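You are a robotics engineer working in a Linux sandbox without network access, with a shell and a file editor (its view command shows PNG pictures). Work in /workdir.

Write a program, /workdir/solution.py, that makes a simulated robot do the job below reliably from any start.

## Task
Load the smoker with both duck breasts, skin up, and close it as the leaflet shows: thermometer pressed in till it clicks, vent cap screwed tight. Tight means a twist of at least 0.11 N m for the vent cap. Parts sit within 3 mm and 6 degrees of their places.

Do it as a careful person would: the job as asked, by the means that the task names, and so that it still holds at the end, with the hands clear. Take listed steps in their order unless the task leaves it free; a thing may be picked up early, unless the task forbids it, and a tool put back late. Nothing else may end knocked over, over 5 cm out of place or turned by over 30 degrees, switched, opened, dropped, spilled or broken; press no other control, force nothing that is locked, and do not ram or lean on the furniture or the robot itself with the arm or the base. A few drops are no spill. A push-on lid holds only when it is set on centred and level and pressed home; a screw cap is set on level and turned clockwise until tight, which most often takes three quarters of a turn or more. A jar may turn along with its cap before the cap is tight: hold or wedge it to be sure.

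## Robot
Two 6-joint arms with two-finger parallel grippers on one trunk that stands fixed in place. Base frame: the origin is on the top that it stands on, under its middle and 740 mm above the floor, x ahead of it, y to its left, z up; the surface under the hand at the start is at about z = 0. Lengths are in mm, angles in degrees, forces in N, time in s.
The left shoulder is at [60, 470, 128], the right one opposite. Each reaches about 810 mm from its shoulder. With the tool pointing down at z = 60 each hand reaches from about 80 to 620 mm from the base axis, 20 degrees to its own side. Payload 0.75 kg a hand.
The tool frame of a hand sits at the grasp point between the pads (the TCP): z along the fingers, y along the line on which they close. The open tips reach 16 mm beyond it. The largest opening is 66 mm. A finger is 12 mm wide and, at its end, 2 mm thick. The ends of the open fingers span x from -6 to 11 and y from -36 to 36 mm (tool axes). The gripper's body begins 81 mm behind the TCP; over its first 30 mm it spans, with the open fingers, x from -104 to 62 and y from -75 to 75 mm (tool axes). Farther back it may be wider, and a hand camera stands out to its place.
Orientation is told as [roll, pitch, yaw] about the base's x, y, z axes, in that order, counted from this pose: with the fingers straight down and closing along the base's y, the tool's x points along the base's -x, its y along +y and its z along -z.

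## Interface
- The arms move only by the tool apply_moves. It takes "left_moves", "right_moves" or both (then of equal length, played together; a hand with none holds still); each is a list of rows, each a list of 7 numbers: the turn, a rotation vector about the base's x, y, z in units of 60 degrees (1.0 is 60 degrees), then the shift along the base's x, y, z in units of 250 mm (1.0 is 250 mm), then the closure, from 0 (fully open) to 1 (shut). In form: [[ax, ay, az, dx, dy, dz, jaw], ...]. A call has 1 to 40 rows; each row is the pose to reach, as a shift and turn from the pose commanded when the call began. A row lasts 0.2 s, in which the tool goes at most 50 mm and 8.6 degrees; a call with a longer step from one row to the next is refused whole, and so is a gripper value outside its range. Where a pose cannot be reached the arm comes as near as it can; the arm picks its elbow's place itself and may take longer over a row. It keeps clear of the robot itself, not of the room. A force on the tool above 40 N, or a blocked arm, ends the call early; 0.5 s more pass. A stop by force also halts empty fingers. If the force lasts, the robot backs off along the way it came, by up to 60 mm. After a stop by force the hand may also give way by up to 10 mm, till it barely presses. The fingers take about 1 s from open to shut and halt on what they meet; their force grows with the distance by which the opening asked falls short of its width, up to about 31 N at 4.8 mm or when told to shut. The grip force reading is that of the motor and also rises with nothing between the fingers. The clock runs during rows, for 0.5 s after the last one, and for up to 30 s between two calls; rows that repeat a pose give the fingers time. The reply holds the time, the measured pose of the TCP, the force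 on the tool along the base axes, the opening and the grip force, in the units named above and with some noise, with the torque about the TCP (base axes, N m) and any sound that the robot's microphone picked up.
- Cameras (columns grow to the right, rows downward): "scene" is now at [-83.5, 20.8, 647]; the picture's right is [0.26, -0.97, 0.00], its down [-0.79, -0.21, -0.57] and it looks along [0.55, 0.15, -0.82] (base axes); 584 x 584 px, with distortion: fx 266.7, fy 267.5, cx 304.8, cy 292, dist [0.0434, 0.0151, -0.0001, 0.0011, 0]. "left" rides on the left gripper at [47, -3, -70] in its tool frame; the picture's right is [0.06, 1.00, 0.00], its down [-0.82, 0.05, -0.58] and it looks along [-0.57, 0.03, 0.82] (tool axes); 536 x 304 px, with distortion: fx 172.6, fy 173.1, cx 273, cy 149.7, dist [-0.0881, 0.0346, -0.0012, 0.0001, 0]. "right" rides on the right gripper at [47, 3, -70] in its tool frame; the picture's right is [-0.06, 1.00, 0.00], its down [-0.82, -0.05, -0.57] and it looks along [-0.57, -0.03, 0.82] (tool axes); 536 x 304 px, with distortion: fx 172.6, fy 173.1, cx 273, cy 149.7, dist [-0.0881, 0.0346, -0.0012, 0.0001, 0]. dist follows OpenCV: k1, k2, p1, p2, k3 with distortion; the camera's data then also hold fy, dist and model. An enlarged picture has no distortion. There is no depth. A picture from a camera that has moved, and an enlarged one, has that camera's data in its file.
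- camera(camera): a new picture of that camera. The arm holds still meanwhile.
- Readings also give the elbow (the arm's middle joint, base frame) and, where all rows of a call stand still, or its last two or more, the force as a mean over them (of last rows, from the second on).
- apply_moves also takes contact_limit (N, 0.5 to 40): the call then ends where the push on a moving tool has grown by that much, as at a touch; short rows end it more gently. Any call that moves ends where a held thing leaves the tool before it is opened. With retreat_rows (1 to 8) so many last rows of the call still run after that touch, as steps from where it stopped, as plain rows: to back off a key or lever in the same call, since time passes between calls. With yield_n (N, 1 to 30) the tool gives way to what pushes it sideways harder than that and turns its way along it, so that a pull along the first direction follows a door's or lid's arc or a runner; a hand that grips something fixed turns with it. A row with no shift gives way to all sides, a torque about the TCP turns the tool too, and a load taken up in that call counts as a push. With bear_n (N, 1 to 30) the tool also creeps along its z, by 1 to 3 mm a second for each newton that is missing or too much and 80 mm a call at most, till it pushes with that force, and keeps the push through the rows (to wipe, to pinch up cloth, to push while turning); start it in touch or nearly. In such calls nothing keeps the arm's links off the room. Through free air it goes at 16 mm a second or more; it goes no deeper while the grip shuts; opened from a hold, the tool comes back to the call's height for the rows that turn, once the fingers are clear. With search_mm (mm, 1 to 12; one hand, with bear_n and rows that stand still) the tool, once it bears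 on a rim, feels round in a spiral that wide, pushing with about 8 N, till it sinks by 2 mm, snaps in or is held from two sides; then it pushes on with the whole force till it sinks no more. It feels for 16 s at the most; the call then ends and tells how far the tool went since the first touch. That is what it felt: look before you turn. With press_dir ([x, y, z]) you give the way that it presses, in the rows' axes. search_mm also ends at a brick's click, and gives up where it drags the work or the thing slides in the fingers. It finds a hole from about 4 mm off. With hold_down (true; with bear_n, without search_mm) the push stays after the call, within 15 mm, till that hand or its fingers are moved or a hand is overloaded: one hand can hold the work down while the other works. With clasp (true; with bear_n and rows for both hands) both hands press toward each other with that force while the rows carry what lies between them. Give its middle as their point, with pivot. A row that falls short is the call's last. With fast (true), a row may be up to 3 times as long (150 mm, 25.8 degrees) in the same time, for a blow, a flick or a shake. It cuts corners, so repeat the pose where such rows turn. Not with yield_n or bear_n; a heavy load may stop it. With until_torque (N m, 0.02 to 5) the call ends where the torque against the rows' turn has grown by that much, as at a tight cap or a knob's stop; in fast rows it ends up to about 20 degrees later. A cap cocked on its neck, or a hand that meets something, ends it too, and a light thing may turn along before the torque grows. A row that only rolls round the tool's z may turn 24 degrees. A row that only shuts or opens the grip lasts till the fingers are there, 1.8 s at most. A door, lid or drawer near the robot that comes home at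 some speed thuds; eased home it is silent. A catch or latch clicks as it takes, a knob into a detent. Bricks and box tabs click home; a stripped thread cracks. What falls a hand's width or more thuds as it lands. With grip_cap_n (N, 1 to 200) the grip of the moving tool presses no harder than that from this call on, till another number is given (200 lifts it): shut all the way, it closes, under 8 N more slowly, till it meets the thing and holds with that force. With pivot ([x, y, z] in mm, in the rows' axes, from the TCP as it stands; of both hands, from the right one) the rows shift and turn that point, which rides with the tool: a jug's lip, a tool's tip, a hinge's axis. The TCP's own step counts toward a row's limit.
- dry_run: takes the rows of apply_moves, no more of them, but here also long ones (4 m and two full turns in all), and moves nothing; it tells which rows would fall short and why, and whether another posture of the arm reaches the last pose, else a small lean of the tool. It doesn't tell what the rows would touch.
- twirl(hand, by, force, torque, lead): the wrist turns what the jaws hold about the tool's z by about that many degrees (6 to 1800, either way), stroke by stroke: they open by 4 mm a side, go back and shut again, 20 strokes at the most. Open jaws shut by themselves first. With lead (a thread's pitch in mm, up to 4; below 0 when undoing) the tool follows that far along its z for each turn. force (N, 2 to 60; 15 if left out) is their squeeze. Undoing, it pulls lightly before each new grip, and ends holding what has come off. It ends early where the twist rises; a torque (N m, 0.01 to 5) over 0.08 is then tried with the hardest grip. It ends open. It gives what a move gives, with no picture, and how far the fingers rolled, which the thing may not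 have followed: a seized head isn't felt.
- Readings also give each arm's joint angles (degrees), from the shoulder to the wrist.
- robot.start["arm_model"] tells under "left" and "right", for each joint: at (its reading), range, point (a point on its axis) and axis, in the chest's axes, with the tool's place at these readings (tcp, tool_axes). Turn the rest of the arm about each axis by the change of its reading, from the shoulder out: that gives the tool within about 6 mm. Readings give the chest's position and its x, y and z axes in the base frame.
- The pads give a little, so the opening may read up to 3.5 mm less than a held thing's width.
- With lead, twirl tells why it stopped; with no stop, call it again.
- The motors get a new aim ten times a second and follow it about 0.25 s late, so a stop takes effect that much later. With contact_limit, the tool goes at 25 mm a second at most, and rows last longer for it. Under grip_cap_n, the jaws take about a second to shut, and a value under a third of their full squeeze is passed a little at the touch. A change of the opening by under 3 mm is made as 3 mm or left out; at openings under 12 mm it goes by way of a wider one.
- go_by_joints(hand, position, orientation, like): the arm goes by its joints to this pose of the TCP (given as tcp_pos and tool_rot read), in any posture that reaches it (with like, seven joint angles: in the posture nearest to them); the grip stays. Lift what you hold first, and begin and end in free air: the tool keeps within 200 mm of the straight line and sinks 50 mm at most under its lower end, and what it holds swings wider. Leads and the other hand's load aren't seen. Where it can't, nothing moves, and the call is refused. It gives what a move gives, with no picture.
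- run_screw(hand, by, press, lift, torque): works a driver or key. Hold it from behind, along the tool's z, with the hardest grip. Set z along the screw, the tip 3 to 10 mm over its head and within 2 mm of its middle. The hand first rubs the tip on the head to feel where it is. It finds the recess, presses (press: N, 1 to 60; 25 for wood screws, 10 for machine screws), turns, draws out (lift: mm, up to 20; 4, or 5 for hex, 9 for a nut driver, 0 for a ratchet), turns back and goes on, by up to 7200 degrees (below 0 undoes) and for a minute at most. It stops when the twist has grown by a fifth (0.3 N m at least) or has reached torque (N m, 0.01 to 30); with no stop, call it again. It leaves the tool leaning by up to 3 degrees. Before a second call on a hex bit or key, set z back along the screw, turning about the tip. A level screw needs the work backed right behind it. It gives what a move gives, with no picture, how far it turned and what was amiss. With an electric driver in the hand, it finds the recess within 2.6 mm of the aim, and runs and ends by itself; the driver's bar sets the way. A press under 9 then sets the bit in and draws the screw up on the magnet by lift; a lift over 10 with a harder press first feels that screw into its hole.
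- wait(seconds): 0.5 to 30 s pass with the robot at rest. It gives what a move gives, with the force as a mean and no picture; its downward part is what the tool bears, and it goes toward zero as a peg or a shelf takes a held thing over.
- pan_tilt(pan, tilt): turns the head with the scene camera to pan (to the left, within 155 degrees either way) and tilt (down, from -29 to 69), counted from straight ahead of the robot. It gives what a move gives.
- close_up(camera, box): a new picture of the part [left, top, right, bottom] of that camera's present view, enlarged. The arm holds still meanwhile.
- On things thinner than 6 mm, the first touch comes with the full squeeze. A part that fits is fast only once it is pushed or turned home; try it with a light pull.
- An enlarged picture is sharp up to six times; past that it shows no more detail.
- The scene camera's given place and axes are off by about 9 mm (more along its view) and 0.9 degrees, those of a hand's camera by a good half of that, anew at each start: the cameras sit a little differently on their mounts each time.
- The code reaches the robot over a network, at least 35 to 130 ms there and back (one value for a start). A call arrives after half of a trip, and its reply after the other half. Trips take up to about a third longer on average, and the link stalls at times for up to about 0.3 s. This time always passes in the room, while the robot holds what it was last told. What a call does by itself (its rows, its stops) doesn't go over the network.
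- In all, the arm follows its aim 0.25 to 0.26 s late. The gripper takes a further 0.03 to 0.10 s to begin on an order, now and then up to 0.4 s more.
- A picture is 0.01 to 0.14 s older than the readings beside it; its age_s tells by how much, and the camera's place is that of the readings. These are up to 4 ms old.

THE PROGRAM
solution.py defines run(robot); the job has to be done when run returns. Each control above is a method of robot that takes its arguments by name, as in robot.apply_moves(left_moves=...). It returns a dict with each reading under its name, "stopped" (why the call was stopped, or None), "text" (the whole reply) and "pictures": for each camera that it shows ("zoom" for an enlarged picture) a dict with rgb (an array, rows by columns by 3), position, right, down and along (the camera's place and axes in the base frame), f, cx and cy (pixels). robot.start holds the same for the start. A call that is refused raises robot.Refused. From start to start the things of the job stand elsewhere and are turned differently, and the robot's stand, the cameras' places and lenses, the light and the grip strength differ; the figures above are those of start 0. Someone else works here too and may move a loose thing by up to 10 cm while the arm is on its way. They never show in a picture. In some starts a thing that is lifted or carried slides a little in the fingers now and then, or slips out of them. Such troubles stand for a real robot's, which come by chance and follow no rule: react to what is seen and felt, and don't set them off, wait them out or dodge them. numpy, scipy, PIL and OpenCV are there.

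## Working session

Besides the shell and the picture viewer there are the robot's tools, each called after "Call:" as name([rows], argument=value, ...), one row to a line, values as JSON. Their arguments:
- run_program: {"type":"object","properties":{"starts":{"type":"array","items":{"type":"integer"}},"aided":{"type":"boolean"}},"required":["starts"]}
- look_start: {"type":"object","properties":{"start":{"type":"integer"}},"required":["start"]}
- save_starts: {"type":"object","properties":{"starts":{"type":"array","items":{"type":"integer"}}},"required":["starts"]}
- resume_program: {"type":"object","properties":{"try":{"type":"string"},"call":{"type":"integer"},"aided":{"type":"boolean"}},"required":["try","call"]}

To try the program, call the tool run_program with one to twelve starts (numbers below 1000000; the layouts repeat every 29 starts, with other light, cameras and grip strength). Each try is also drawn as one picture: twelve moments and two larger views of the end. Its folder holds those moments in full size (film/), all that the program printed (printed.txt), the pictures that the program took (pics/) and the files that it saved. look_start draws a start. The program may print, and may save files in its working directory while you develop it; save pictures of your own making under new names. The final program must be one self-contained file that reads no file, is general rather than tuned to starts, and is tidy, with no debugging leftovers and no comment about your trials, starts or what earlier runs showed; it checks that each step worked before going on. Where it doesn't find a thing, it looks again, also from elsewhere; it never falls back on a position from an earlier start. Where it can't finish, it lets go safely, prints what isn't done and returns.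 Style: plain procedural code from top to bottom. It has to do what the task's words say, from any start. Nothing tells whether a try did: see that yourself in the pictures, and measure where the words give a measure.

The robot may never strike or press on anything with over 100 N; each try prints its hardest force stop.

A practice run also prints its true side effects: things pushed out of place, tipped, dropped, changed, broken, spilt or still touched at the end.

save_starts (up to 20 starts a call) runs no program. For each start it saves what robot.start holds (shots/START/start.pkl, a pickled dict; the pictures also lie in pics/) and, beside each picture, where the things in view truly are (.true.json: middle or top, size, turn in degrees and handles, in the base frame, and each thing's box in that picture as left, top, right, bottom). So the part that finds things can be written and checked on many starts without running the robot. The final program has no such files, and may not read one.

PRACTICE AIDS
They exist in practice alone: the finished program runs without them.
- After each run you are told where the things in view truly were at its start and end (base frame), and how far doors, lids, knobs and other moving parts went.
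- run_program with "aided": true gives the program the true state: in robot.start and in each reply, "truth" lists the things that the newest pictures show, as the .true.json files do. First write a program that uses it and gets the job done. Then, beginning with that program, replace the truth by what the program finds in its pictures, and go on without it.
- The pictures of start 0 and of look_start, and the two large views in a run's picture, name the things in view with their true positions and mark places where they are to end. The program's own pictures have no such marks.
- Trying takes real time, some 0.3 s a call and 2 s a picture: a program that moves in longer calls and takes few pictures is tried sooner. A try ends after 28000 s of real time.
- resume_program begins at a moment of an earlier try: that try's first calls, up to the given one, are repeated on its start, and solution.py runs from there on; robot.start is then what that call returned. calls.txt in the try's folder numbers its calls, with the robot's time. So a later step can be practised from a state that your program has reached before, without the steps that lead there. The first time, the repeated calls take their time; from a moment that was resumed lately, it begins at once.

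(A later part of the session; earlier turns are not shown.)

```bash
cd /workdir/dev; cat src/80_close.py src/90_run.py; cat harness.py exp12.py lg.py sv.py; cat mock.py
```

```text
# ---------------------------------------------------------------- pressing and screwing

def press_thermometer():
    """Push the dial straight down with the shut fingertips till it clicks."""
    name, options = 'thermometer', []

    def pose(way, tip):
        return shift(*carry(where(name), np.array([0, 0, 49.7]))) @ way @ shift(*-tip)

    for hand, azimuth, lean in itertools.product(HANDS, range(0, 360, 15), [*range(-46, -5, 4), *range(6, 47, 4)]):
        way = turn(z=azimuth) @ turn(y=lean) @ DOWN
        tip = min(FINGER[:2], key=lambda corner: carry(way, corner)[2])
        T = pose(way, tip)
        cost = max(strain(hand, shift(z=z) @ T) for z in (-15, 40)) + (lean / 12) ** 2 + (joints(hand, T)[3] / 8) ** 2
        options.append((cost, hand, way, tip))
    cost, hand, way, tip = min(options, key=lambda option: option[0])
    if cost == np.inf:
        return False
    make_room(hand)
    travel(hand, shift(z=40) @ pose(way, tip))
    set_jaw(hand, 66)
    if not look(hand, 'lid', name)[1]:
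        return False
    set_jaw(hand, 0, grip_cap_n=200)
    align(hand, shift(z=5) @ pose(way, tip), 1.0, 2.0, tip)
    glide(hand, shift(z=-2) @ pose(way, tip), step=5, free=False)
    state['heard'].clear()
    touch = carry(where(hand), tip)
    outward = unit((touch - SHOULDER[hand]) * [1, 1, 0])
    for force, sway in itertools.product(range(9, 46, 3), (0, 0.12, -0.12)):
        q = state['q'][hand]
        pushed = send(hand, [q + lag(hand, q, np.zeros(6)) + give(hand, q, force * (sway * outward - [0, 0, 1]), tip)], step=8)
        if not pushed or state['heard'] or norm((carry(where(hand), tip) - touch)[:2]) > 8:
            break
    if state['heard'] and pushed:
        q = state['q'][hand]
        send(hand, [q + lag(hand, q, np.zeros(6)) + give(hand, q, [0, 0, -force], tip)], step=8)
    sunk = touch[2] - carry(where(hand), tip)[2]
    rise(hand, 45)
    set_jaw(hand, 66)
    clicked = bool({'click', 'snap'} & set(state['heard']))
    set_part(name, where('lid') @ seats(name)[0] if clicked else where(name) @ shift(z=-sunk / 2), [1, 1, 4, 2, 2, 1], 'lid')
    seen = look(hand, 'lid', name)[1]
    return clicked and seen is not False and misfit(name)[1] < 4


def twist_felt(hand):
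    return -np.array(state['reply'][hand + '_moment']) @ where(hand)[:3, 2]


def screw_stroke(hand):
    """Turn the held cap clockwise as far as the wrist goes. Tells whether it came tight; None if it went wrong."""
    drive, firm = state['drive'][hand], 0
    while state['q'][hand][5] < 148:
        turned = send(hand, [drive['command'] + [0, 0, 0, 0, 0, 3 if firm else 8]])
        if not turned or state['reply'][hand + '_width'] < GRIPS['cap'][1] - 5:
            return None
        firm = firm + 1 if twist_felt(hand) > 0.15 else 0
        if firm >= 2 and twist_felt(hand) > 0.3 or firm >= 7:
            return True
    return False


def tighten_cap():
    """Turn the cap clockwise, stroke by stroke, till it is tight."""
    name = 'cap'
    set_part(name, shift(*where(name)[:3, 3]), [1, 1, 1, 0.5, 0.5, 0], 'lid')
    options = [(strain(hand, where(name) @ way, 0) + abs(joints(hand, where(name) @ way)[5] + 145) / 10, hand, way)
               for hand in HANDS for way in (grasp_pose(name, azimuth, 0) for azimuth in range(0, 360, 5))]
    cost, hand, way = min(options, key=lambda option: option[0])
    if cost == np.inf:
        return False
    tight = False if close_in(name, hand, way) else None
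    for _ in range(10):
        if tight is not False:
            break
        set_jaw(hand, 0, grip_cap_n=200)
        tight = screw_stroke(hand)
        set_jaw(hand, 50, grip_cap_n=200)
        if tight is False:
            send(hand, [state['drive'][hand]['command'] + [0, 0, 0, 0, 0, -145 - state['q'][hand][5]]])
            loosen(name, [0.5, 0.5, 1, 0.3, 0.3, 0])
            if not (look(hand, name)[0] and align(hand, where(name) @ way, 1.2, 2.0)):
                tight = None
    rise(hand, 45)
    set_jaw(hand, 66)
    loosen(name, [1, 1, 1.5, 1, 1, 0])
    seen = look(hand, 'lid', name)[1]
    side, up, angle = misfit(name)
    return bool(tight) and seen is not False and side < 3 and up < 0 and angle < 5


# ---------------------------------------------------------------- the job

FINISH = {'thermometer': press_thermometer, 'cap': tighten_cap}


def advance(name):
    """Bring a part one leg nearer to its seat. Tells whether that went as planned."""
    carrier = SEATS[kind_of(name)][0]
    if not holder(name):
        leg = plan(name) if locate(name) else None
        if not (leg and take(name, *leg[:2])):
            return False
    leg = plan(name)
    if leg is None:
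        return False
    hand, _, goal, T = leg
    if goal != 'seat':
        return set_down(name, T) if goal == 'table' else hand_over(name, T)
    if not put(name, carrier, T):
        return False
    let_go(name, carrier)
    if seated(name, hand):
        state['fitted'].add(name)
    return True


def recover(name):
    """After a leg that failed: get clear, and see where everything is now."""
    hand = holder(name)
    if hand and not holds(name):
        let_go(name)
        T = where(name)
        set_part(name, shift(*T[:2, 3], level_at(name, T[:3, 3])) @ turn(z=yaw_of(T)), slack(kind_of(name)))
    elif hand:
        rise(hand, hover_height(name, where(name)))
        travel(hand, shift(260, 0.6 * SHOULDER[hand][1], 200) @ shift(*-where(hand)[:3, 3]) @ where(hand))
        if holds(name):
            loosen(name, [3, 0.3, 3, 1, 6, 2])
            look(hand, name)
    take_stock()


def install(name):
    for _ in range(10):
        if not advance(name):
            recover(name)
        if name in state['fitted']:
            return name not in FINISH or any(FINISH[name]() for _ in range(3))
    return False


def prepare():
    """Get to know the cameras, the arms and the table."""
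    for hand in HANDS:
        home(hand)
    if not (all(calibrate_fingers(hand) or calibrate_fingers(hand) for hand in HANDS) and (take_stock() or take_stock())):
        return False
    for hand in HANDS:
        make_room(hand)
        if not (calibrate_arm(hand) or take_stock() and calibrate_arm(hand)):
            return False
    return True


def run(robot):
    begin(robot)
    todo = list(PARTS[1:])
    if prepare():
        while todo and install(todo[0]):
            todo.pop(0)
    for hand in HANDS:
        park(hand)
    print('Not done: ' + ', '.join(todo) if todo else 'The smoker is loaded and closed.')
from off import *
LOG=open('log.txt','w'); N=[0]; VIEWS=[]
os.makedirs('ov',exist_ok=True)
def pr(*a): print(f"[{state['reply'].get('t',0):.0f}]",*a,file=LOG,flush=True)
def f1(v): return ' '.join(f'{x:.1f}' for x in np.ravel(v))
def wrap(name,after):
    g=getattr(P,name)
    def w(*a,**k):
        r=g(*a,**k); after(r,*a,**k); return r
    setattr(P,name,w); globals()[name]=w
_fit=P.fit; LAST={}
def fitw(views,T,root,*a,**k):
    r=_fit(views,T,root,*a,**k); LAST.update(T0=T,T=T@twist(root@r[0]),sup=r[2],m=norm(r[0]),d=root@r[0]); return r
P.fit=fitw
_snap=P.snap
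def snapw(cam,box=None):
    p=_snap(cam,box); N[0]+=1; p['no']=N[0]; return p
P.snap=snapw
def m_after(r,p,cam,name,*a,**k):
    q=LAST['sup'].mean() if len(LAST['sup']) else 0; sc=screens_for(name,cam+' camera')
    if 'no' not in p: return
    pr(f"  see#{p['no']} {cam[0]} {name} {'ok' if r else 'FAIL' if r is False else 'none'} q{q:.2f} n{len(LAST['sup'])} m{LAST['m']:.1f} d {f1(LAST['d'])}")
    p['ov']=overlay(p,kind_of(name),LAST['T'],sc,im=p.get('ov'),col=(0,0,255) if 'ov' not in p else (0,255,0))
    im=p['ov'].copy(); cv2.putText(im,f"#{p['no']} {name} {q:.2f} t{state['reply'].get('t',0):.0f}",(4,16),0,.5,(0,255,255),1); cv2.imwrite(f"ov/{p['no']:03d}.jpg",im)
    VIEWS.append(dict(no=p['no'],name=name,cam=cam,T=LAST['T'],T0=LAST['T0'],q=q,ok=bool(r),sc=sc,f=p['f'],cx=p['cx'],cy=p['cy'],mask=np.packbits(p['mask']),held=holder(name),W=where(name)))
wrap('measure',m_after)
DRV=[]
def r_after(r,reply):
    if 'drive' in state: DRV.append({h:(state['drive'][h].get('command',state['q'][h]).copy(),state['q'][h].copy(),reply[h+'_wrist_force'],reply[h+'_moment'],reply['t']) for h in HANDS})
    if reply.get('stopped'): pr('  STOP',reply['stopped'])
    t=reply.get('text','')
    for l in t.split('\n'):
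        if any(w in l.lower() for w in('heard','short','felt')): pr('  TEXT',l[:200])
wrap('note_reply',r_after)
_sj=P.set_jaw
def set_jaw(h,w,**k):
    T=where(h); r=_sj(h,w,**k); pr(f"  jaw {h[0]} {w:.0f} -> {r} F{state['reply'][h+'_gripper_force']} moved {f1((where(h)-T)[:3,3])}"); return r
P.set_jaw=set_jaw
wrap('offset',lambda r,n,T: pr('  off',n,f1(r),'xy',f1((inv(where('pan'))@where(n))[:2,3]),'F',(state['reply'][holder(n)+'_wrist_force'][2],round(state['errors'][SLOT[holder(n)][16]],2)) if holder(n) else ''))
for n in('take','put','calibrate_fingers','calibrate_arm','close_in','set_down','hand_over','seated','inspect','locate','take_stock','find_pan','press_thermometer','tighten_cap','screw_stroke','recover','install'):
    wrap(n,lambda r,*a,n=n,**k: pr(n.upper(),*[x for x in a if isinstance(x,str)],r,f'cpu {time.process_time():.0f}'))
P.FINISH.update(thermometer=P.press_thermometer,cap=P.tighten_cap)
wrap('travel',lambda r,h,T: r or pr('TRAVEL',h,False))
wrap('plan',lambda r,n: pr('PLAN',n,*((r[0],r[2],f'lean {tilt_of(r[1]@DOWN):.0f}',f1(r[3][:3,3]),f'{yaw_of(r[3]):.0f}') if r else ['none'])))
def d_after(r,n,pics,cam,*a):
    pr('  detect',n,cam,f"#{pics[0].get('no')} {r[0]:.2f}",*([f1(r[1][:3,3]),f'yaw {yaw_of(r[1]):.0f} tilt {tilt_of(r[1]):.0f}'] if r[1] is not None else []))
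wrap('detect',d_after)
TRACE=[0]
def s_after(r,h,*a,**k):
    if TRACE[0]:
        R=state['reply']; pr('    R',f1(where(h)[:3,3]),'F',R[h+'_wrist_force'],'Mz %.3f'%P.twist_felt(h),'q5 %.0f'%state['q'][h][5],'w',R[h+'_width'],R[h+'_gripper_force'])
wrap('send',s_after)
def traced(n):
    g=getattr(P,n)
    def w(*a):
        TRACE[0]=1; r=g(*a); TRACE[0]=0; return r
    setattr(P,n,w); return w
traced('screw_stroke'); P.FINISH['thermometer']=traced('press_thermometer')
def dump(): pickle.dump(VIEWS,open('views.pkl','wb')); pickle.dump(DRV,open('drv.pkl','wb'))
def report(robot):
    r=robot.close_up(camera='scene',box=[0,0,584,584]); N[0]+=1
    if not r.get('truth'): return
    tr=truths(r['truth']); pan=truepose(tr['pan'])
    for n,t in tr.items():
        d=inv(pan)@truepose(t); d=d if abs(yaw_of(inv(pan)@where('pan')))<90 else turn(z=180)@d
        if n!='pan' and norm(d[:2,3])<125: pr('TRUE',n,f1(d[:3,3]),f"yaw {yaw_of(d):.0f} tilt {t['tilt']}")
from harness import *
import harness,traceback
def run(robot):
    wrap('seated',lambda r,*a: report(robot)) if not hasattr(robot,'truth') else 0
    try: P.run(robot); report(robot)
    except Exception: pr(traceback.format_exc())
    pr('END',sorted(state['fitted']),f'cpu {time.process_time():.0f}'); dump()
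# python lg.py RUN [START]: short log
import sys,glob,re
for d in sorted(glob.glob(f'/workdir/runs/{sys.argv[1]}_start{sys.argv[2] if len(sys.argv)>2 else "*"}')):
    s=int(d.split('start')[1]); L=open(d+'/log.txt').read(); out=[]; TR={}; last=None
    for l in L.split('\n'):
        m=re.match(r'\[(\d+)\] +(.*)',l)
        if not m: continue
        t,w=m.group(1),m.group(2).split()
        if not w: continue
        if w[0]=='PLAN': last=w
        if w[0]=='TAKE' and 'True' in w: out.append(f"{w[1][:2]}{w[1][-1] if 'duck' in w[1] else ''}:{w[2][0]}{last[5] if len(last)>5 else ''}")
        if w[0] in('SET_DOWN','HAND_OVER') and 'True' in w: out.append('>')
        if w[0]=='STOP': out.append(f"[{t} {'SLIP' if 'left the' in l else 'STOP '+l.split('): ')[-1][:44]}]")
        if w[0]=='TEXT' and 'snap' not in l: out.append(f"[{t} {l.split('TEXT')[1][-60:].strip() if 'reach' in l else w[-1]}]")
        if w[0].isupper() and ('False' in w or 'None' in w or 'none' in w) and w[0] not in('RECOVER',) and not(w[0]=='SCREW_STROKE' and 'False' in w): out.append(f"[{t} {' '.join(w[:w.index('cpu')-1] if 'cpu' in w else w).lower()}]")
        if w[0]=='TRUE': TR[w[1]]=w[2:]
        if w[0]=='END': out.append(f'END t{t} cpu{w[-1]}')
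    print(f'== {s} L{s%29}',' '.join(out)[:900])
    print('     ',' | '.join(f"{n[:3]} {float(v[0]):.0f},{float(v[1]):.0f},{float(v[2]):.0f}"+(f" y{(int(v[4])+90)%180-90}" if n[:3] in('tra','rac','duc','lid') else '')+(f" t{v[6]}" if v[6]!='0' else '') for n,v in TR.items()))
    if 'Traceback' in L: print(L[L.index('Traceback'):][-700:])
# python sv.py scale cols run:no run:no ...
from vv import *
ims=[]; C={}
for a in sys.argv[3:]:
    r,no=a.split(':'); r=glob.glob(f'../runs/{r[:3]}_start{r[4:]}')[0].split('/')[-1]
    V=C.get(r) or C.setdefault(r,loadviews(r)); vs=[v for v in V if v['no']==int(no)]; p=vpic(vs[0]); im=None; sc=float(sys.argv[1])
    for v,c in zip(vs,[(0,0,255),(0,255,0),(255,0,255)]): im=overlay(p,kind_of(v['name']),v['T'],v['sc'],im=im,col=c,sc=sc)
    if vs[0]['cam']=='scene': im=cv2.resize(im,None,fx=.8,fy=.8,interpolation=cv2.INTER_AREA); im=im[(len(im)-int(380*sc))//2:][:int(380*sc)].copy()
    cv2.putText(im,a+' '+' '.join(f"{v['name']} {v['q']:.2f}" for v in vs),(4,16),0,.5,(0,255,255),1); ims.append(im)
mont(ims,int(sys.argv[2]),'a')
# kinematic stand-in for the robot: catches exceptions and planning failures. python mock.py MODULE layout...
import sys,os,importlib
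os.makedirs('/tmp/mock_start99',exist_ok=True); os.chdir('/tmp/mock_start99'); sys.path.insert(0,'/workdir/dev')
from off import *
from scipy.spatial.transform import Rotation as Ro
class Mock:
    class Refused(Exception): pass
    def __init__(s,k):
        s.start=pickle.load(open(f'/workdir/shots/{k}/start.pkl','rb')); s.truth=json.load(open(f'/workdir/shots/{k}/pics/000_scene.true.json'))['things']
        s.T={h:read_pose(s.start,h) for h in HANDS}; s.jaw={h:0 for h in HANDS}; s.t=0; s.n=0
    def reply(s):
        r=dict(t=s.t,stopped=None,text='heard: click',truth=s.truth); s.n+=1
        for h in HANDS:
            q=joints(h,s.T[h]); d=state['drive'][h]
            T=links(h,q-lag(h,q,d['sense']))[2] if 'sense' in d else s.T[h]
            w=66*(1-s.jaw[h]); tip=carry(where(h),np.array([2,0,12.]))
            for n in state['poses']:
                k=kind_of(n)
                if k in GRIPS and (holder(n)==h or distance(SOLIDS[k],carry(inv(where(n)),tip[None]))[0]<(22 if k=='cup' else 2)): w=max(w,grip_of(n,inv(where(n))@where(h))[0]-1)
            if s.jaw[h]==1 and 'thermometer' in state['fitted'] and 'cap' not in state['poses'].keys()&state['fitted'] and not load_of(h) and w<50: w=w
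            r.update({h+'_tcp_pos':T[:3,3].tolist(),h+'_tool_rot':Ro.from_matrix((T@DOWN)[:3,:3]).as_euler('xyz',degrees=True).tolist(),h+'_width':w,h+'_gripper_force':0,h+'_wrist_force':[0,0,0],h+'_moment':[0,0,.35*(q[5]>60)]})
        return r
    def apply_moves(s,**k):
        for h in HANDS:
            rows=k.get(h+'_moves')
            if not rows: continue
            assert len(rows)<=40; T0=s.T[h]
            for r in rows:
                T=turn(*np.array(r[:3])*60)@shift(*-T0[:3,3])@T0; T[:3,3]=T0[:3,3]+np.array(r[3:6])*250
                d,a=apart(T,s.T[h]); assert d<50.01 and a<8.61,(d,a); assert 0<=r[6]<=1
                q=joints(h,T)
                if apart(links(h,q)[2],T)[0]>1 or abs(q[5])>179 or q[4]>129 or q[1]>73: print('  OUT OF REACH',h,q,T[:3,3])
                s.T[h]=T; s.jaw[h]=r[6]; s.t+=.2
        s.t+=.6; return s.reply()
    def go_by_joints(s,hand,position,orientation): s.T[hand]=shift(*position)@DOWN; return s.reply()
    def wait(s,seconds): s.t+=seconds; return s.reply()
    def close_up(s,camera,box):
        r=s.reply(); p=dict(s.start['pictures'][camera])
        if camera!='scene':
            C=read_pose(r,camera)@state['mount'][camera]; p.update(position=C[:3,3],right=C[:3,0],down=C[:3,1],along=C[:3,2])
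        r['pictures']={'zoom':p}; return r
P.measure=lambda *a,**k: True
P.measure_fingers=lambda *a,**k: True
POSE={}
def det(n,pics,cam,covered,level=4.5,middle=(0,0),radius=2000):
    if n in state['poses']: return .7,where(n)
    return (.7,POSE[n]) if n in POSE else (0,None)
P.detect=det
_sp=P.set_part
def sp(n,T,*a): POSE[n]=T; _sp(n,T,*a)
P.set_part=sp
M=importlib.import_module(sys.argv[1])
import harness
P.measure=lambda *a,**k: True
for k in sys.argv[2:]:
    R=Mock(int(k)); t=time.time(); harness.LOG.seek(0); harness.LOG.truncate(); POSE.clear()
    for n,x in truths(R.truth).items():
        POSE[n]=truepose(x) if not 30<x['tilt']<170 else shift(*x['centre'])@turn(z=x['yaw'])@turn(x=x['tilt'])@shift(z=-25)
    POSE.setdefault('cup',shift(470,380,9)); POSE.setdefault('puck',shift(381,404,9))
    M.run(R); L=open('log.txt').read(); P_=[l.split('] ')[1].split() for l in L.split('\n') if '] ' in l]
    out=[]
    for w in P_:
        if w and w[0]=='PLAN': last=w
        if w and w[0]=='TAKE': out.append(f"{w[1][:3]}:{last[2][0]}{last[5] if len(last)>5 else ''}")
        if w and w[0] in('SET_DOWN','HAND_OVER'): out.append('>'+','.join(x[:-2] for x in last[6:8]))
        if w and ('False' in w or 'None' in w or 'none' in w) and w[0] not in('SCREW_STROKE',) and not w[0].startswith('see'): out.append('['+' '.join(w[:3])+']')
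    print('==',k,f'{R.t:.0f}s {R.n}c cpu {time.time()-t:.0f}',' '.join(out)[:420],flush=True)
    if 'Traceback' in L: print(L[L.index('Traceback'):][-900:])
```

```bash
cd /workdir/dev; python lg.py 024; grep -n "duck1" ../runs/024_start187/log.txt | head -30
```

```text
== 175 L1 cu:l0 pu:l8 [166 close_in tray left] [169 take tray left] tr:l0 ra:l8 du1:r8 du2:r24 li:r8 th:r16 ca:r8 END t708 cpu75
      cup 1,0,4 | puc 0,-0,10 | tra 1,0,30 y0 | rac 0,-0,34 y0 | duc -50,-1,62 y-1 | duc 48,0,62 y1 | lid 1,0,88 y0 | the 99,1,72 | cap -87,0,98
== 176 L2 cu:l0 pu:l0 [252 put puck pan] [304 put puck pan] [444 put puck pan] [546 seated puck left] [566 take puck left] [610 take puck left] [654 take puck left] [696 take puck left] pu:l0 tr:l0 [838 seated tray left] tr:l0 ra:l0 [964 close_in duck1 right] [967 take duck1 right] du1:r0 > du1:l0 du2:l8 li:r24 [1134 STOP the force on the tool passed its limit at 40] th:r164 [1192 close_in thermometer left] [1195 take thermometer left] [1195 hand_over thermometer] [1219 close_in thermometer left] [1222 take thermometer left] [1222 hand_over thermometer] [1246 close_in thermometer left] [1249 take thermometer left] [1249 hand_over thermometer] [1273 close_in thermometer left] [1276 take thermometer left] [1276 hand_over thermometer] [1300 close_in thermometer left] [1304 take thermometer left] [1304 hand_over thermometer] [1327 close_in thermometer left] [1330 take thermometer left] [1330 hand_over
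      cup -1,1,4 | puc -1,2,10 | tra -1,0,30 y0 | rac 0,-1,34 y1 | duc 52,-2,62 y-2 | duc -50,1,62 y-2 | lid 1,1,88 y0
== 181 L7 cu:l0 pu:l0 tr:l0 ra:l0 [221 SLIP] [221 travel left false] [221 put rack pan] [259 close_in rack left] [262 take rack left] [287 inspect rack] [306 close_in rack left] [309 take rack left] [332 plan rack none] [387 inspect rack] [405 close_in rack left] [409 take rack left] [431 plan rack none] [486 inspect rack] [503 close_in rack left] [507 take rack left] [531 plan rack none] [586 inspect rack] [604 close_in rack left] [607 take rack left] [631 inspect rack] [648 close_in rack left] [652 take rack left] [657 install rack] END t657 cpu387
      cup -1,0,4 | puc -0,-1,10 | tra -1,-0,30 y0 | rac 38,51,75 y9 t8
== 184 L10 cu:l8 pu:l8 tr:l8 ra:l13 du1:r0 [298 SLIP] [298 travel right false] [298 put duck1 pan] du1:r24 du2:r0 li:r0 th:r16 ca:r8 END t785 cpu83
      cup 1,-1,4 | puc 1,-1,10 | tra -1,-2,30 y0 | rac 0,-0,34 y0 | duc -47,-2,62 y-1 | duc 49,-1,62 y-2 | lid 0,-0,88 y-1 | the 98,-2,72 | cap -88,1,98
== 186 L12 cu:l8 pu:l8 tr:l8 ra:l10 du1:r8 du2:r16 li:r16 th:r24 [603 uld meet the robot's body; short by 10.0 mm and 0.0 degrees)] [603 close_in cap right] [606 take cap right] [636 uld meet the robot's body; short by 11.0 mm and 0.0 degrees)] [636 close_in cap right] [639 take cap right] ca:r16 END t886 cpu74
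      cup 1,1,4 | puc 2,2,10 | tra 0,0,30 y0 | rac -1,1,34 y0 | duc -49,0,62 y-1 | duc 50,1,62 y-1 | lid 2,2,88 y0 | the 99,2,72 | cap -87,1,98
== 187 L13 cu:l8 pu:l8 tr:l8 ra:l13 [250 close_in duck1 right] [253 take duck1 right] [274 close_in duck1 right] [277 take duck1 right] [298 close_in duck1 right] [301 take duck1 right] [324 close_in duck1 right] [326 take duck1 right] [349 close_in duck1 right] [352 take duck1 right] [374 close_in duck1 right] [377 take duck1 right] [399 close_in duck1 right] [402 take duck1 right] [425 close_in duck1 right] [428 take duck1 right] [450 close_in duck1 right] [453 take duck1 right] [475 close_in duck1 right] [478 take duck1 right] [483 install duck1] END t483 cpu115
      cup 1,-0,4 | puc 1,-0,10 | tra 0,1,30 y0 | rac 0,1,34 y0
16:[10]   detect duck1 scene #9 0.75 132.1 -283.8 2.7 yaw 171 tilt 8
17:[10]   see#21 s duck1 ok q0.74 n64 m0.1 d 0.2 0.1 0.1 0.4 -0.2 -0.3
250:[240]   see#109 s duck1 ok q0.74 n64 m0.0 d -0.0 0.0 -0.0 0.0 0.0 -0.0
251:[240] LOCATE duck1 True cpu 39
252:[240] PLAN duck1 right seat lean 8 -50.0 0.0 62.0 180
254:[246]   see#110 r duck1 ok q0.65 n57 m2.2 d -6.3 4.5 -2.9 1.2 1.2 -1.1
255:[248]   see#111 r duck1 ok q0.60 n56 m1.3 d -1.3 0.3 0.8 -0.0 0.1 -1.1
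256:[250]   see#112 r duck1 FAIL q0.32 n51 m1.1 d -1.1 0.3 0.6 -0.1 0.0 -0.3
257:[250]   see#112 r duck1 FAIL q0.49 n51 m1.2 d -1.4 0.3 0.9 3.4 0.1 -1.3
258:[250] CLOSE_IN duck1 right False cpu 39
260:[253] TAKE duck1 right False cpu 39
265:[258]   detect duck1 scene #113 0.74 130.6 -275.2 3.2 yaw 171 tilt 8
266:[258]   see#123 s duck1 ok q0.74 n64 m0.1 d 0.1 0.1 0.1 0.4 -0.1 -0.3
274:[258] RECOVER duck1 None cpu 47
275:[258]   see#127 s duck1 ok q0.74 n64 m0.0 d -0.0 0.0 -0.0 0.0 0.0 -0.0
276:[258] LOCATE duck1 True cpu 47
277:[258] PLAN duck1 right seat lean 8 -50.0 0.0 62.0 180
279:[271]   see#128 r duck1 ok q0.69 n56 m1.6 d -2.9 3.0 -4.6 1.3 1.1 -1.3
280:[273]   see#129 r duck1 ok q0.60 n56 m1.5 d -1.4 1.2 1.0 0.0 -0.0 -0.2
281:[274]   see#130 r duck1 FAIL q0.32 n52 m0.8 d -0.5 -0.1 0.6 -0.2 0.0 -0.2
282:[274]   see#130 r duck1 FAIL q0.43 n50 m0.9 d -1.0 1.9 0.3 1.7 0.1 -2.3
283:[274] CLOSE_IN duck1 right False cpu 47
285:[277] TAKE duck1 right False cpu 47
290:[282]   detect duck1 scene #131 0.74 131.7 -275.7 2.7 yaw 171 tilt 7
291:[282]   see#141 s duck1 ok q0.74 n64 m0.2 d 0.2 0.2 0.1 0.5 -0.1 -0.4
299:[282] RECOVER duck1 None cpu 54
300:[282]   see#145 s duck1 ok q0.74 n64 m0.0 d -0.0 0.0 -0.0 0.0 0.0 -0.0
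301:[282] LOCATE duck1 True cpu 54
302:[282] PLAN duck1 right seat lean 8 -50.0 0.0 62.0 180
304:[295]   see#146 r duck1 ok q0.68 n57 m1.3 d -2.3 2.2 -3.5 1.0 0.8 -1.0
```

```bash
cd /workdir/dev; sed -n '/TAKE puck/,/SEATED puck/p' ../runs/024_start176/log.txt | cut -c1-150 | head -120
```

```text
[134] TAKE puck left True cpu 31
[134] PLAN puck left seat lean 2 0.0 0.0 9.2 75
[138]   see#61 l pan ok q0.65 n143 m1.1 d 1.1 1.1 0.1 0.2 -0.1 0.1
[138]   see#61 l puck ok q0.80 n47 m0.5 d -0.1 0.0 0.4 -0.0 0.1 0.0
[138]   see#62 s pan ok q0.72 n261 m0.5 d 0.1 -0.0 -0.1 0.1 0.0 0.0
[138]   see#62 s puck FAIL q0.39 n33 m0.5 d -0.1 0.1 -0.2 -0.0 -0.2 -0.0
[138]   see#62 s puck FAIL q0.53 n32 m1.0 d -0.2 0.4 3.4 -1.7 -2.6 -0.4
[138]   see#63 l pan ok q0.63 n159 m0.9 d 0.1 0.2 0.3 0.1 0.1 0.0
[138]   see#63 l puck ok q0.77 n48 m0.6 d -0.5 0.6 1.2 0.8 0.8 -0.6
[138]   see#64 s pan ok q0.72 n261 m0.5 d 0.0 -0.0 -0.1 0.1 0.0 0.0
[138]   see#64 s puck ok q0.59 n32 m1.4 d 0.0 0.4 0.8 -0.1 0.7 -0.3
[138]   off puck 1.2 95.8 1.8 xy -1.1 -0.4 F (4.4, np.float64(0.01))
[148]   see#65 l pan ok q0.61 n84 m1.0 d -0.6 1.6 -0.1 0.1 -0.1 0.0
[148]   see#65 l puck ok q0.81 n47 m1.0 d -0.5 0.2 -0.2 0.7 0.9 0.2
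[148]   see#66 s pan ok q0.76 n214 m0.5 d 0.1 -0.1 -0.0 0.0 0.0 -0.0
[148]   see#66 s puck none q0.54 n29 m1.1 d -0.3 0.3 -0.3 -0.1 -0.3 -0.1
[148]   off puck 2.4 12.7 0.9 xy 0.7 -2.3 F (-3.7, np.float64(0.01))
[154]   see#67 l pan ok q0.55 n94 m0.7 d -0.6 0.1 -0.0 -0.1 0.1 -0.0
[154]   see#67 l puck ok q0.70 n47 m0.5 d 0.2 -0.1 -0.3 0.1 -0.3 0.1
[154]   see#68 s pan ok q0.76 n218 m0.5 d 0.0 -0.1 -0.1 0.0 0.0 0.0
[154]   see#68 s puck none q0.37 n29 m0.7 d -0.1 0.2 -0.1 -0.1 -0.3 -0.0
[154]   off puck 1.2 13.7 0.6 xy 0.9 0.9 F (-0.6, np.float64(0.01))
[160]   see#69 l pan ok q0.59 n85 m0.6 d -0.1 0.4 -0.0 -0.0 -0.0 -0.1
[160]   see#69 l puck ok q0.81 n47 m0.5 d 0.3 -0.1 -0.3 -0.1 -0.5 -0.0
[160]   see#70 s pan ok q0.76 n215 m0.5 d 0.0 -0.1 -0.1 0.0 0.0 0.0
[160]   see#70 s puck none q0.33 n29 m0.7 d -0.2 0.2 -0.2 -0.1 -0.3 -0.0
[160]   off puck 1.3 13.4 0.5 xy 1.0 -0.8 F (0.0, np.float64(0.01))
[162]   see#71 l pan ok q0.62 n91 m0.6 d 0.1 0.0 -0.0 -0.0 -0.0 -0.1
[162]   see#71 l puck ok q0.74 n47 m0.8 d 0.4 -0.3 -0.5 -0.3 -0.6 0.1
[162]   see#72 s pan ok q0.76 n216 m0.4 d 0.0 -0.1 -0.1 0.0 0.0 0.0
[162]   see#72 s puck none q0.38 n29 m0.4 d -0.1 -0.0 -0.1 -0.0 -0.2 0.0
[162]   off puck 0.5 13.2 0.7 xy 0.4 0.3 F (-3.6, np.float64(0.01))
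[165]   see#73 l pan ok q0.61 n83 m0.8 d -0.2 -0.0 -0.0 -0.1 -0.0 -0.1
[165]   see#73 l puck ok q0.71 n48 m0.3 d 0.0 0.1 -0.1 -0.1 -0.1 -0.1
[165]   see#74 s pan ok q0.75 n210 m0.4 d -0.0 -0.1 -0.1 0.0 0.0 0.0
[165]   see#74 s puck none q0.53 n20 m0.4 d -0.0 -0.1 -0.2 -0.1 -0.1 0.0
[165]   off puck 2.0 3.1 0.7 xy 2.0 0.2 F (11.8, np.float64(0.01))
[171]   see#75 l pan ok q0.64 n84 m0.4 d 0.1 -0.1 -0.0 -0.0 -0.1 -0.1
[171]   see#75 l puck ok q0.73 n48 m0.2 d 0.0 0.0 -0.1 -0.0 -0.0 -0.0
[171]   see#76 s pan ok q0.75 n211 m0.4 d 0.0 -0.1 -0.1 0.0 0.0 0.0
[171]   see#76 s puck none q0.42 n20 m0.3 d -0.0 -0.1 -0.2 -0.0 -0.1 0.0
[171]   off puck 2.2 3.4 0.4 xy 2.2 -0.2 F (1.1, np.float64(0.01))
[178]   see#77 l pan ok q0.61 n80 m0.8 d -0.2 0.2 -0.0 -0.0 -0.0 -0.1
[178]   see#77 l puck ok q0.74 n48 m0.5 d -0.3 0.2 0.2 0.3 0.5 -0.0
[178]   see#78 s pan ok q0.75 n212 m0.4 d 0.0 -0.1 -0.1 0.0 0.0 0.0
[178]   see#78 s puck none q0.42 n20 m0.5 d -0.1 -0.1 -0.3 -0.1 -0.2 0.0
[178]   off puck 1.7 3.5 0.2 xy 1.7 -0.1 F (1.8, np.float64(0.01))
[182]   see#79 l pan ok q0.58 n92 m0.5 d -0.3 0.5 0.3 0.0 -0.0 0.0
[182]   see#79 l puck ok q0.73 n48 m0.3 d 0.0 -0.1 0.1 0.1 0.0 0.0
[182]   see#80 s pan ok q0.77 n217 m0.4 d 0.0 -0.1 -0.1 0.0 0.0 0.0
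[182]   see#80 s puck none q0.39 n29 m0.7 d -0.2 0.1 -0.2 -0.1 -0.2 -0.0
[182]   off puck 0.4 14.1 0.3 xy 0.4 0.0 F (0.9, np.float64(0.01))
[184]   see#81 l pan ok q0.58 n82 m0.5 d 0.0 -0.2 -0.2 -0.0 -0.0 -0.1
[184]   see#81 l puck ok q0.66 n48 m0.3 d 0.1 0.0 -0.2 -0.1 -0.2 -0.0
[184]   see#82 s pan ok q0.75 n210 m0.2 d -0.0 -0.0 -0.0 0.0 -0.0 0.0
[184]   see#82 s puck none q0.44 n20 m0.5 d -0.1 -0.0 -0.3 -0.0 -0.2 0.0
[184]   off puck 2.4 3.3 0.5 xy 2.4 -0.3 F (12.3, np.float64(0.01))
[191]   see#83 l pan ok q0.59 n81 m0.7 d 0.1 0.1 0.0 -0.0 -0.0 -0.1
[191]   see#83 l puck ok q0.71 n48 m0.2 d -0.0 0.1 0.0 0.1 0.0 -0.0
[191]   see#84 s pan ok q0.76 n210 m0.3 d 0.0 -0.1 -0.1 0.0 0.0 0.0
[191]   see#84 s puck none q0.46 n20 m0.4 d 0.0 -0.1 -0.2 -0.1 -0.1 0.0
[191]   off puck 1.7 3.4 0.6 xy 1.7 0.0 F (-0.4, np.float64(0.01))
[198]   see#85 l pan ok q0.60 n81 m0.6 d -0.2 0.2 0.0 -0.0 -0.0 -0.1
[198]   see#85 l puck ok q0.69 n48 m0.2 d 0.0 0.0 -0.1 0.0 0.1 -0.0
[198]   see#86 s pan ok q0.75 n211 m0.3 d 0.0 -0.0 -0.0 0.0 0.0 0.0
[198]   see#86 s puck none q0.47 n21 m0.4 d -0.1 -0.0 -0.2 -0.1 -0.1 0.0
[198]   off puck 3.9 3.5 0.8 xy 3.9 -0.2 F (1.6, np.float64(0.01))
[200]   see#87 l pan ok q0.59 n94 m0.3 d -0.2 0.1 -0.0 -0.0 -0.0 0.0
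[200]   see#87 l puck ok q0.73 n47 m0.6 d 0.2 -0.3 -0.2 -0.2 -0.2 0.1
[200]   see#88 s pan ok q0.74 n219 m0.3 d 0.0 -0.0 -0.1 0.0 0.0 0.0
[200]   see#88 s puck none q0.40 n29 m0.4 d 0.1 -0.2 -0.0 -0.0 -0.0 0.0
[200]   off puck 0.9 14.7 0.3 xy 0.9 -0.1 F (-6.5, np.float64(0.01))
[203]   see#89 l pan ok q0.62 n82 m0.6 d 0.1 0.2 -0.2 -0.0 -0.1 -0.1
[203]   see#89 l puck ok q0.73 n48 m0.9 d -0.6 0.3 0.4 0.3 0.7 0.0
[203]   see#90 s pan ok q0.76 n211 m0.3 d -0.0 -0.1 -0.1 0.0 0.0 0.0
[203]   see#90 s puck none q0.46 n20 m0.4 d -0.1 -0.0 -0.2 -0.1 -0.1 0.0
[203]   off puck 0.6 4.1 0.6 xy 0.6 -0.1 F (8.6, np.float64(0.01))
[211]   see#91 l pan ok q0.62 n77 m0.6 d 0.2 0.4 0.0 0.1 -0.1 -0.1
[211]   see#91 l puck ok q0.70 n48 m0.3 d 0.1 0.0 0.0 -0.0 -0.1 -0.0
[211]   see#92 s pan ok q0.78 n210 m0.2 d 0.0 -0.0 -0.0 0.0 0.0 0.0
[211]   see#92 s puck none q0.45 n21 m0.5 d 0.0 -0.2 -0.2 -0.1 -0.1 0.0
[211]   off puck 2.6 3.6 0.7 xy 2.6 0.2 F (1.6, np.float64(0.01))
[219]   see#93 l pan ok q0.61 n81 m0.7 d 0.0 0.1 -0.0 -0.0 -0.0 -0.1
[219]   see#93 l puck ok q0.69 n48 m0.3 d 0.2 -0.0 -0.1 -0.1 -0.2 -0.0
[219]   see#94 s pan ok q0.76 n211 m0.2 d 0.0 -0.0 -0.1 -0.0 0.0 0.0
[219]   see#94 s puck none q0.49 n21 m0.4 d -0.0 -0.1 -0.2 -0.0 -0.1 0.0
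[219]   off puck 2.8 3.5 1.2 xy 2.8 0.4 F (1.9, np.float64(0.01))
[225]   see#95 l pan ok q0.58 n89 m0.3 d -0.0 0.1 -0.3 -0.0 0.0 -0.0
[225]   see#95 l puck ok q0.74 n47 m0.2 d 0.0 -0.0 0.0 0.1 0.0 0.0
[225]   see#96 s pan ok q0.76 n218 m0.3 d 0.0 -0.0 -0.1 0.0 0.0 0.0
[225]   see#96 s puck FAIL q0.41 n30 m0.9 d -0.2 0.3 -0.1 -0.1 -0.2 -0.0
[225]   see#96 s puck ok q0.71 n30 m1.2 d -0.4 0.6 3.6 -1.4 -3.1 -0.4
[225]   off puck 0.2 17.2 3.1 xy -0.2 -0.1 F (-0.6, np.float64(0.01))
[232]   see#97 l pan ok q0.58 n81 m1.0 d 0.8 0.5 -0.3 -0.0 -0.1 0.0
[232]   see#97 l puck ok q0.59 n46 m1.1 d 0.4 -0.3 -0.1 0.7 0.9 -0.1
[232]   see#98 s pan ok q0.76 n221 m0.3 d 0.0 -0.0 -0.1 0.0 0.0 0.0
[232]   see#98 s puck ok q0.59 n29 m0.6 d 0.1 0.1 0.6 -0.0 -0.4 0.1
[232]   off puck 1.1 16.4 0.9 xy 1.1 0.3 F (-3.9, np.float64(0.01))
[236]   see#99 l pan ok q0.57 n79 m1.0 d 0.4 0.5 0.7 0.0 -0.0 -0.1
[236]   see#99 l puck ok q0.64 n45 m0.4 d -0.0 -0.1 0.1 0.2 0.2 0.3
[236]   see#100 s pan ok q0.76 n218 m0.3 d 0.0 -0.0 -0.1 0.0 0.0 -0.0
[236]   see#100 s puck ok q0.67 n30 m0.6 d -0.1 0.2 0.0 -0.1 -0.3 -0.1
[236]   off puck 0.3 14.4 1.2 xy -0.2 -0.3 F (-0.3, np.float64(0.01))
[238]   see#101 l pan ok q0.61 n83 m0.8 d -0.5 -0.0 0.1 -0.1 0.1 -0.0
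[238]   see#101 l puck ok q0.62 n45 m0.3 d 0.0 -0.1 0.2 -0.2 -0.3 0.1
[238]   see#102 s pan ok q0.76 n215 m0.2 d -0.0 -0.0 -0.0 0.0 -0.0 0.0
[238]   see#102 s puck none q0.51 n28 m0.9 d -0.2 0.2 -0.3 -0.1 -0.3 -0.1
[238]   off puck 1.5 8.0 1.1 xy 1.5 0.5 F (18.5, np.float64(0.01))
[245]   see#103 l pan ok q0.60 n80 m0.6 d -0.2 0.4 0.0 -0.0 -0.0 -0.0
[245]   see#103 l puck ok q0.64 n46 m0.2 d -0.0 -0.0 0.2 -0.0 -0.0 0.1
[245]   see#104 s pan ok q0.76 n216 m0.1 d 0.0 0.0 -0.0 0.0 -0.0 0.0
[245]   see#104 s puck none q0.52 n27 m1.3 d -0.3 0.3 -0.5 -0.1 -0.3 -0.1
[245]   off puck 2.6 8.7 0.8 xy 2.6 0.3 F (4.6, np.float64(0.01))
[252]   see#105 l pan ok q0.59 n81 m0.4 d -0.0 0.1 -0.0 -0.0 -0.0 -0.1
[252]   see#105 l puck ok q0.66 n45 m0.1 d -0.0 -0.0 0.1 0.0 0.0 0.0
[252]   see#106 s pan ok q0.76 n214 m0.1 d 0.0 0.0 0.0 0.0 0.0 0.0
[252]   see#106 s puck ok q0.58 n26 m1.4 d -0.4 0.3 -0.6 -0.1 -0.3 -0.1
[252]   off puck 2.5 8.2 1.3 xy 2.5 0.1 F (5.0, np.float64(0.01))
[252] PUT puck pan False cpu 41
[258]   see#107 l puck ok q0.71 n49 m1.4 d 0.1 -0.1 -4.1 0.8 1.7 -0.2
```

```bash
cd /workdir/runs; grep -l "left the tool" */log.txt 2>/dev/null | while read f; do echo "== $f"; grep -n -B8 -m1 "left the tool" $f | cut -c1-170 | grep -v "see#"; done; echo; echo "takes per part:"; cat */log.txt | grep -E "TAKE [a-z0-9]+ .*True" | awk '{print $3}' | sort | uniq -c; ls 024_start181 | head -20; head -5 024_start181/calls.txt
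```

```text
== 013_start41/log.txt
49-[90] WAY rack left 0.8724280623156175 10.000000000000012
51-[95]   jaw l 35 -> 35.1 F0.0 moved 2.0 -0.2 -0.5
54-[103]   jaw l 0 -> 11.3 F33.1 moved 0.6 0.0 2.3
56-[104] take ['rack', 'left'] True
57:[107]   STOP stopped in row 9 (left hand): the held thing left the tool; the commanded pose is now the measured one
== 013_start53/log.txt
89-[108] WAY rack left 1.0542525404711525 12.780766203268831
91-[113]   jaw l 35 -> 34.8 F0.1 moved 2.1 -0.9 -0.0
94-[120]   jaw l 0 -> 11.2 F32.7 moved 0.7 -0.4 0.0
96-[121] take ['rack', 'left'] True
97:[132]   STOP stopped in row 1 (left hand): the held thing left the tool; the commanded pose is now the measured one
== 018_start100/log.txt
343-[402]    R 297.9 36.7 122.7 F [6.6, -9.0, 1.0] Mz 0.120 q5 51.3 lag 0.70 w 31.3 12.4 
344-[403]    R 298.9 37.4 122.6 F [8.7, -12.7, 0.1] Mz 0.108 q5 59.4 lag 0.61 w 30.7 11.2 
345-[404]    R 301.5 38.6 122.8 F [5.7, -4.8, -1.6] Mz 0.022 q5 68.1 lag -0.07 w 29.4 10.9 
346-[404]    R 303.5 39.7 122.9 F [9.4, -6.7, 0.1] Mz 0.116 q5 75.7 lag 0.38 w 27.6 9.7 
347-[405]    R 306.1 40.3 123.1 F [7.8, -5.1, -4.6] Mz 0.048 q5 83.8 lag 0.26 w 25.4 9.7 
348-[406]    R 308.5 40.7 123.3 F [13.3, -12.1, -0.4] Mz 0.184 q5 91.5 lag 0.59 w 22.9 11.2 
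349-[407]    R 309.2 40.7 123.5 F [13.2, -10.4, -3.2] Mz 0.168 q5 99.4 lag 0.65 w 19.8 10.3 
350-[408]    R 308.9 40.4 124.0 F [10.1, -5.3, -4.0] Mz 0.096 q5 107.6 lag 0.42 w 15.2 9.5 
351:[409]   STOP stopped in row 1 (left hand): the held thing left the tool; the commanded pose is now the measured one
== 018_start140/log.txt
331-[391]    R 254.3 8.4 118.2 F [-3.4, -9.9, -2.2] Mz 0.351 q5 32.9 lag 1.32 w 30.0 29.1 
332-[392]    R 254.1 8.3 118.0 F [-2.0, -8.0, 2.8] Mz 0.563 q5 40.1 lag 2.20 w 30.4 28.5 
333-[393]    R 252.0 7.8 118.0 F [-6.1, -12.2, 0.7] Mz 0.453 q5 48.3 lag 1.94 w 30.9 28.7 
334-[394]    R 249.9 8.2 118.3 F [-8.7, -17.1, -2.7] Mz 0.298 q5 57.0 lag 1.31 w 30.0 29.0 
335-[395]    R 248.0 9.1 118.2 F [-10.6, -16.5, -2.9] Mz 0.364 q5 64.6 lag 1.65 w 29.8 28.1 
336-[395]    R 245.6 10.4 118.3 F [-6.1, -4.1, 6.2] Mz 0.104 q5 73.7 lag 0.57 w 28.1 29.4 
337-[396]    R 243.8 11.9 118.1 F [-7.3, -4.7, 2.6] Mz 0.113 q5 81.3 lag 0.99 w 26.7 28.5 
338-[397]    R 238.7 15.0 117.9 F [-9.4, 4.7, 2.1] Mz 0.049 q5 90.2 lag 0.09 w 19.1 16.8 
339:[398]   STOP stopped in row 1 (right hand): the held thing left the tool; the commanded pose is now the measured one
== 018_start99/log.txt
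323-[351]    R 271.7 42.8 123.2 F [6.0, -9.6, 1.5] Mz 0.081 q5 73.0 lag 0.22 w 31.4 8.6 
324-[352]    R 273.6 43.6 123.3 F [4.5, -4.7, 0.8] Mz 0.101 q5 81.1 lag 0.18 w 30.7 6.5 
325-[353]    R 276.2 44.1 123.6 F [3.1, 0.7, -1.3] Mz 0.131 q5 89.1 lag 0.20 w 29.4 7.0 
326-[354]    R 278.2 44.6 123.7 F [4.9, -3.0, -6.9] Mz 0.057 q5 97.3 lag -0.02 w 27.8 7.3 
327-[356]    R 280.2 45.1 124.5 F [6.5, -2.3, -1.8] Mz 0.158 q5 105.2 lag 0.05 w 26.2 7.5 
328-[357]    R 280.7 44.9 124.9 F [10.1, -9.9, -0.3] Mz 0.126 q5 112.9 lag 0.30 w 23.7 5.7 
329-[358]    R 281.3 44.4 125.1 F [5.9, -1.4, -9.2] Mz 0.111 q5 121.2 lag 0.07 w 21.1 9.1 
330-[359]    R 280.4 44.2 125.8 F [8.6, -6.4, -0.3] Mz 0.180 q5 129.0 lag 0.21 w 17.6 10.2 
331:[361]   STOP stopped in row 1 (left hand): the held thing left the tool; the commanded pose is now the measured one
== 024_start181/log.txt
205-[212] CLOSE_IN rack left True cpu 36
206-[214]   jaw l 0 -> 11.1 F33.4 moved -0.1 0.2 -0.6
208-[216] TAKE rack left True cpu 37
209-[216] PLAN rack left seat lean 1 0.0 0.0 33.8 0
210:[221]   STOP stopped in row 18 (left hand): the held thing left the tool; the commanded pose is now the measured one
== 024_start184/log.txt
256-[290] CLOSE_IN duck1 right True cpu 41
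257-[292]   jaw r 0 -> 52.1 F4.7 moved 0.8 3.4 0.1
259-[294] TAKE duck1 right True cpu 41
260-[294] PLAN duck1 right seat lean 0 -50.0 0.0 62.0 180
261:[298]   STOP stopped in row 8 (right hand): the held thing left the tool; the commanded pose is now the measured one

takes per part:
      3 cap
      6 cup
      6 duck1
      4 duck2
      4 lid
      7 puck
      6 rack
      4 thermometer
      7 tray
calls.txt
drv.pkl
film
film.png
log.txt
ov
pics
printed.txt
solution.py
views.pkl
1 1.5 s go_by_joints
2 3.6 s go_by_joints
3 5.1 s apply_moves
4 5.2 s close_up
5 5.3 s close_up
```

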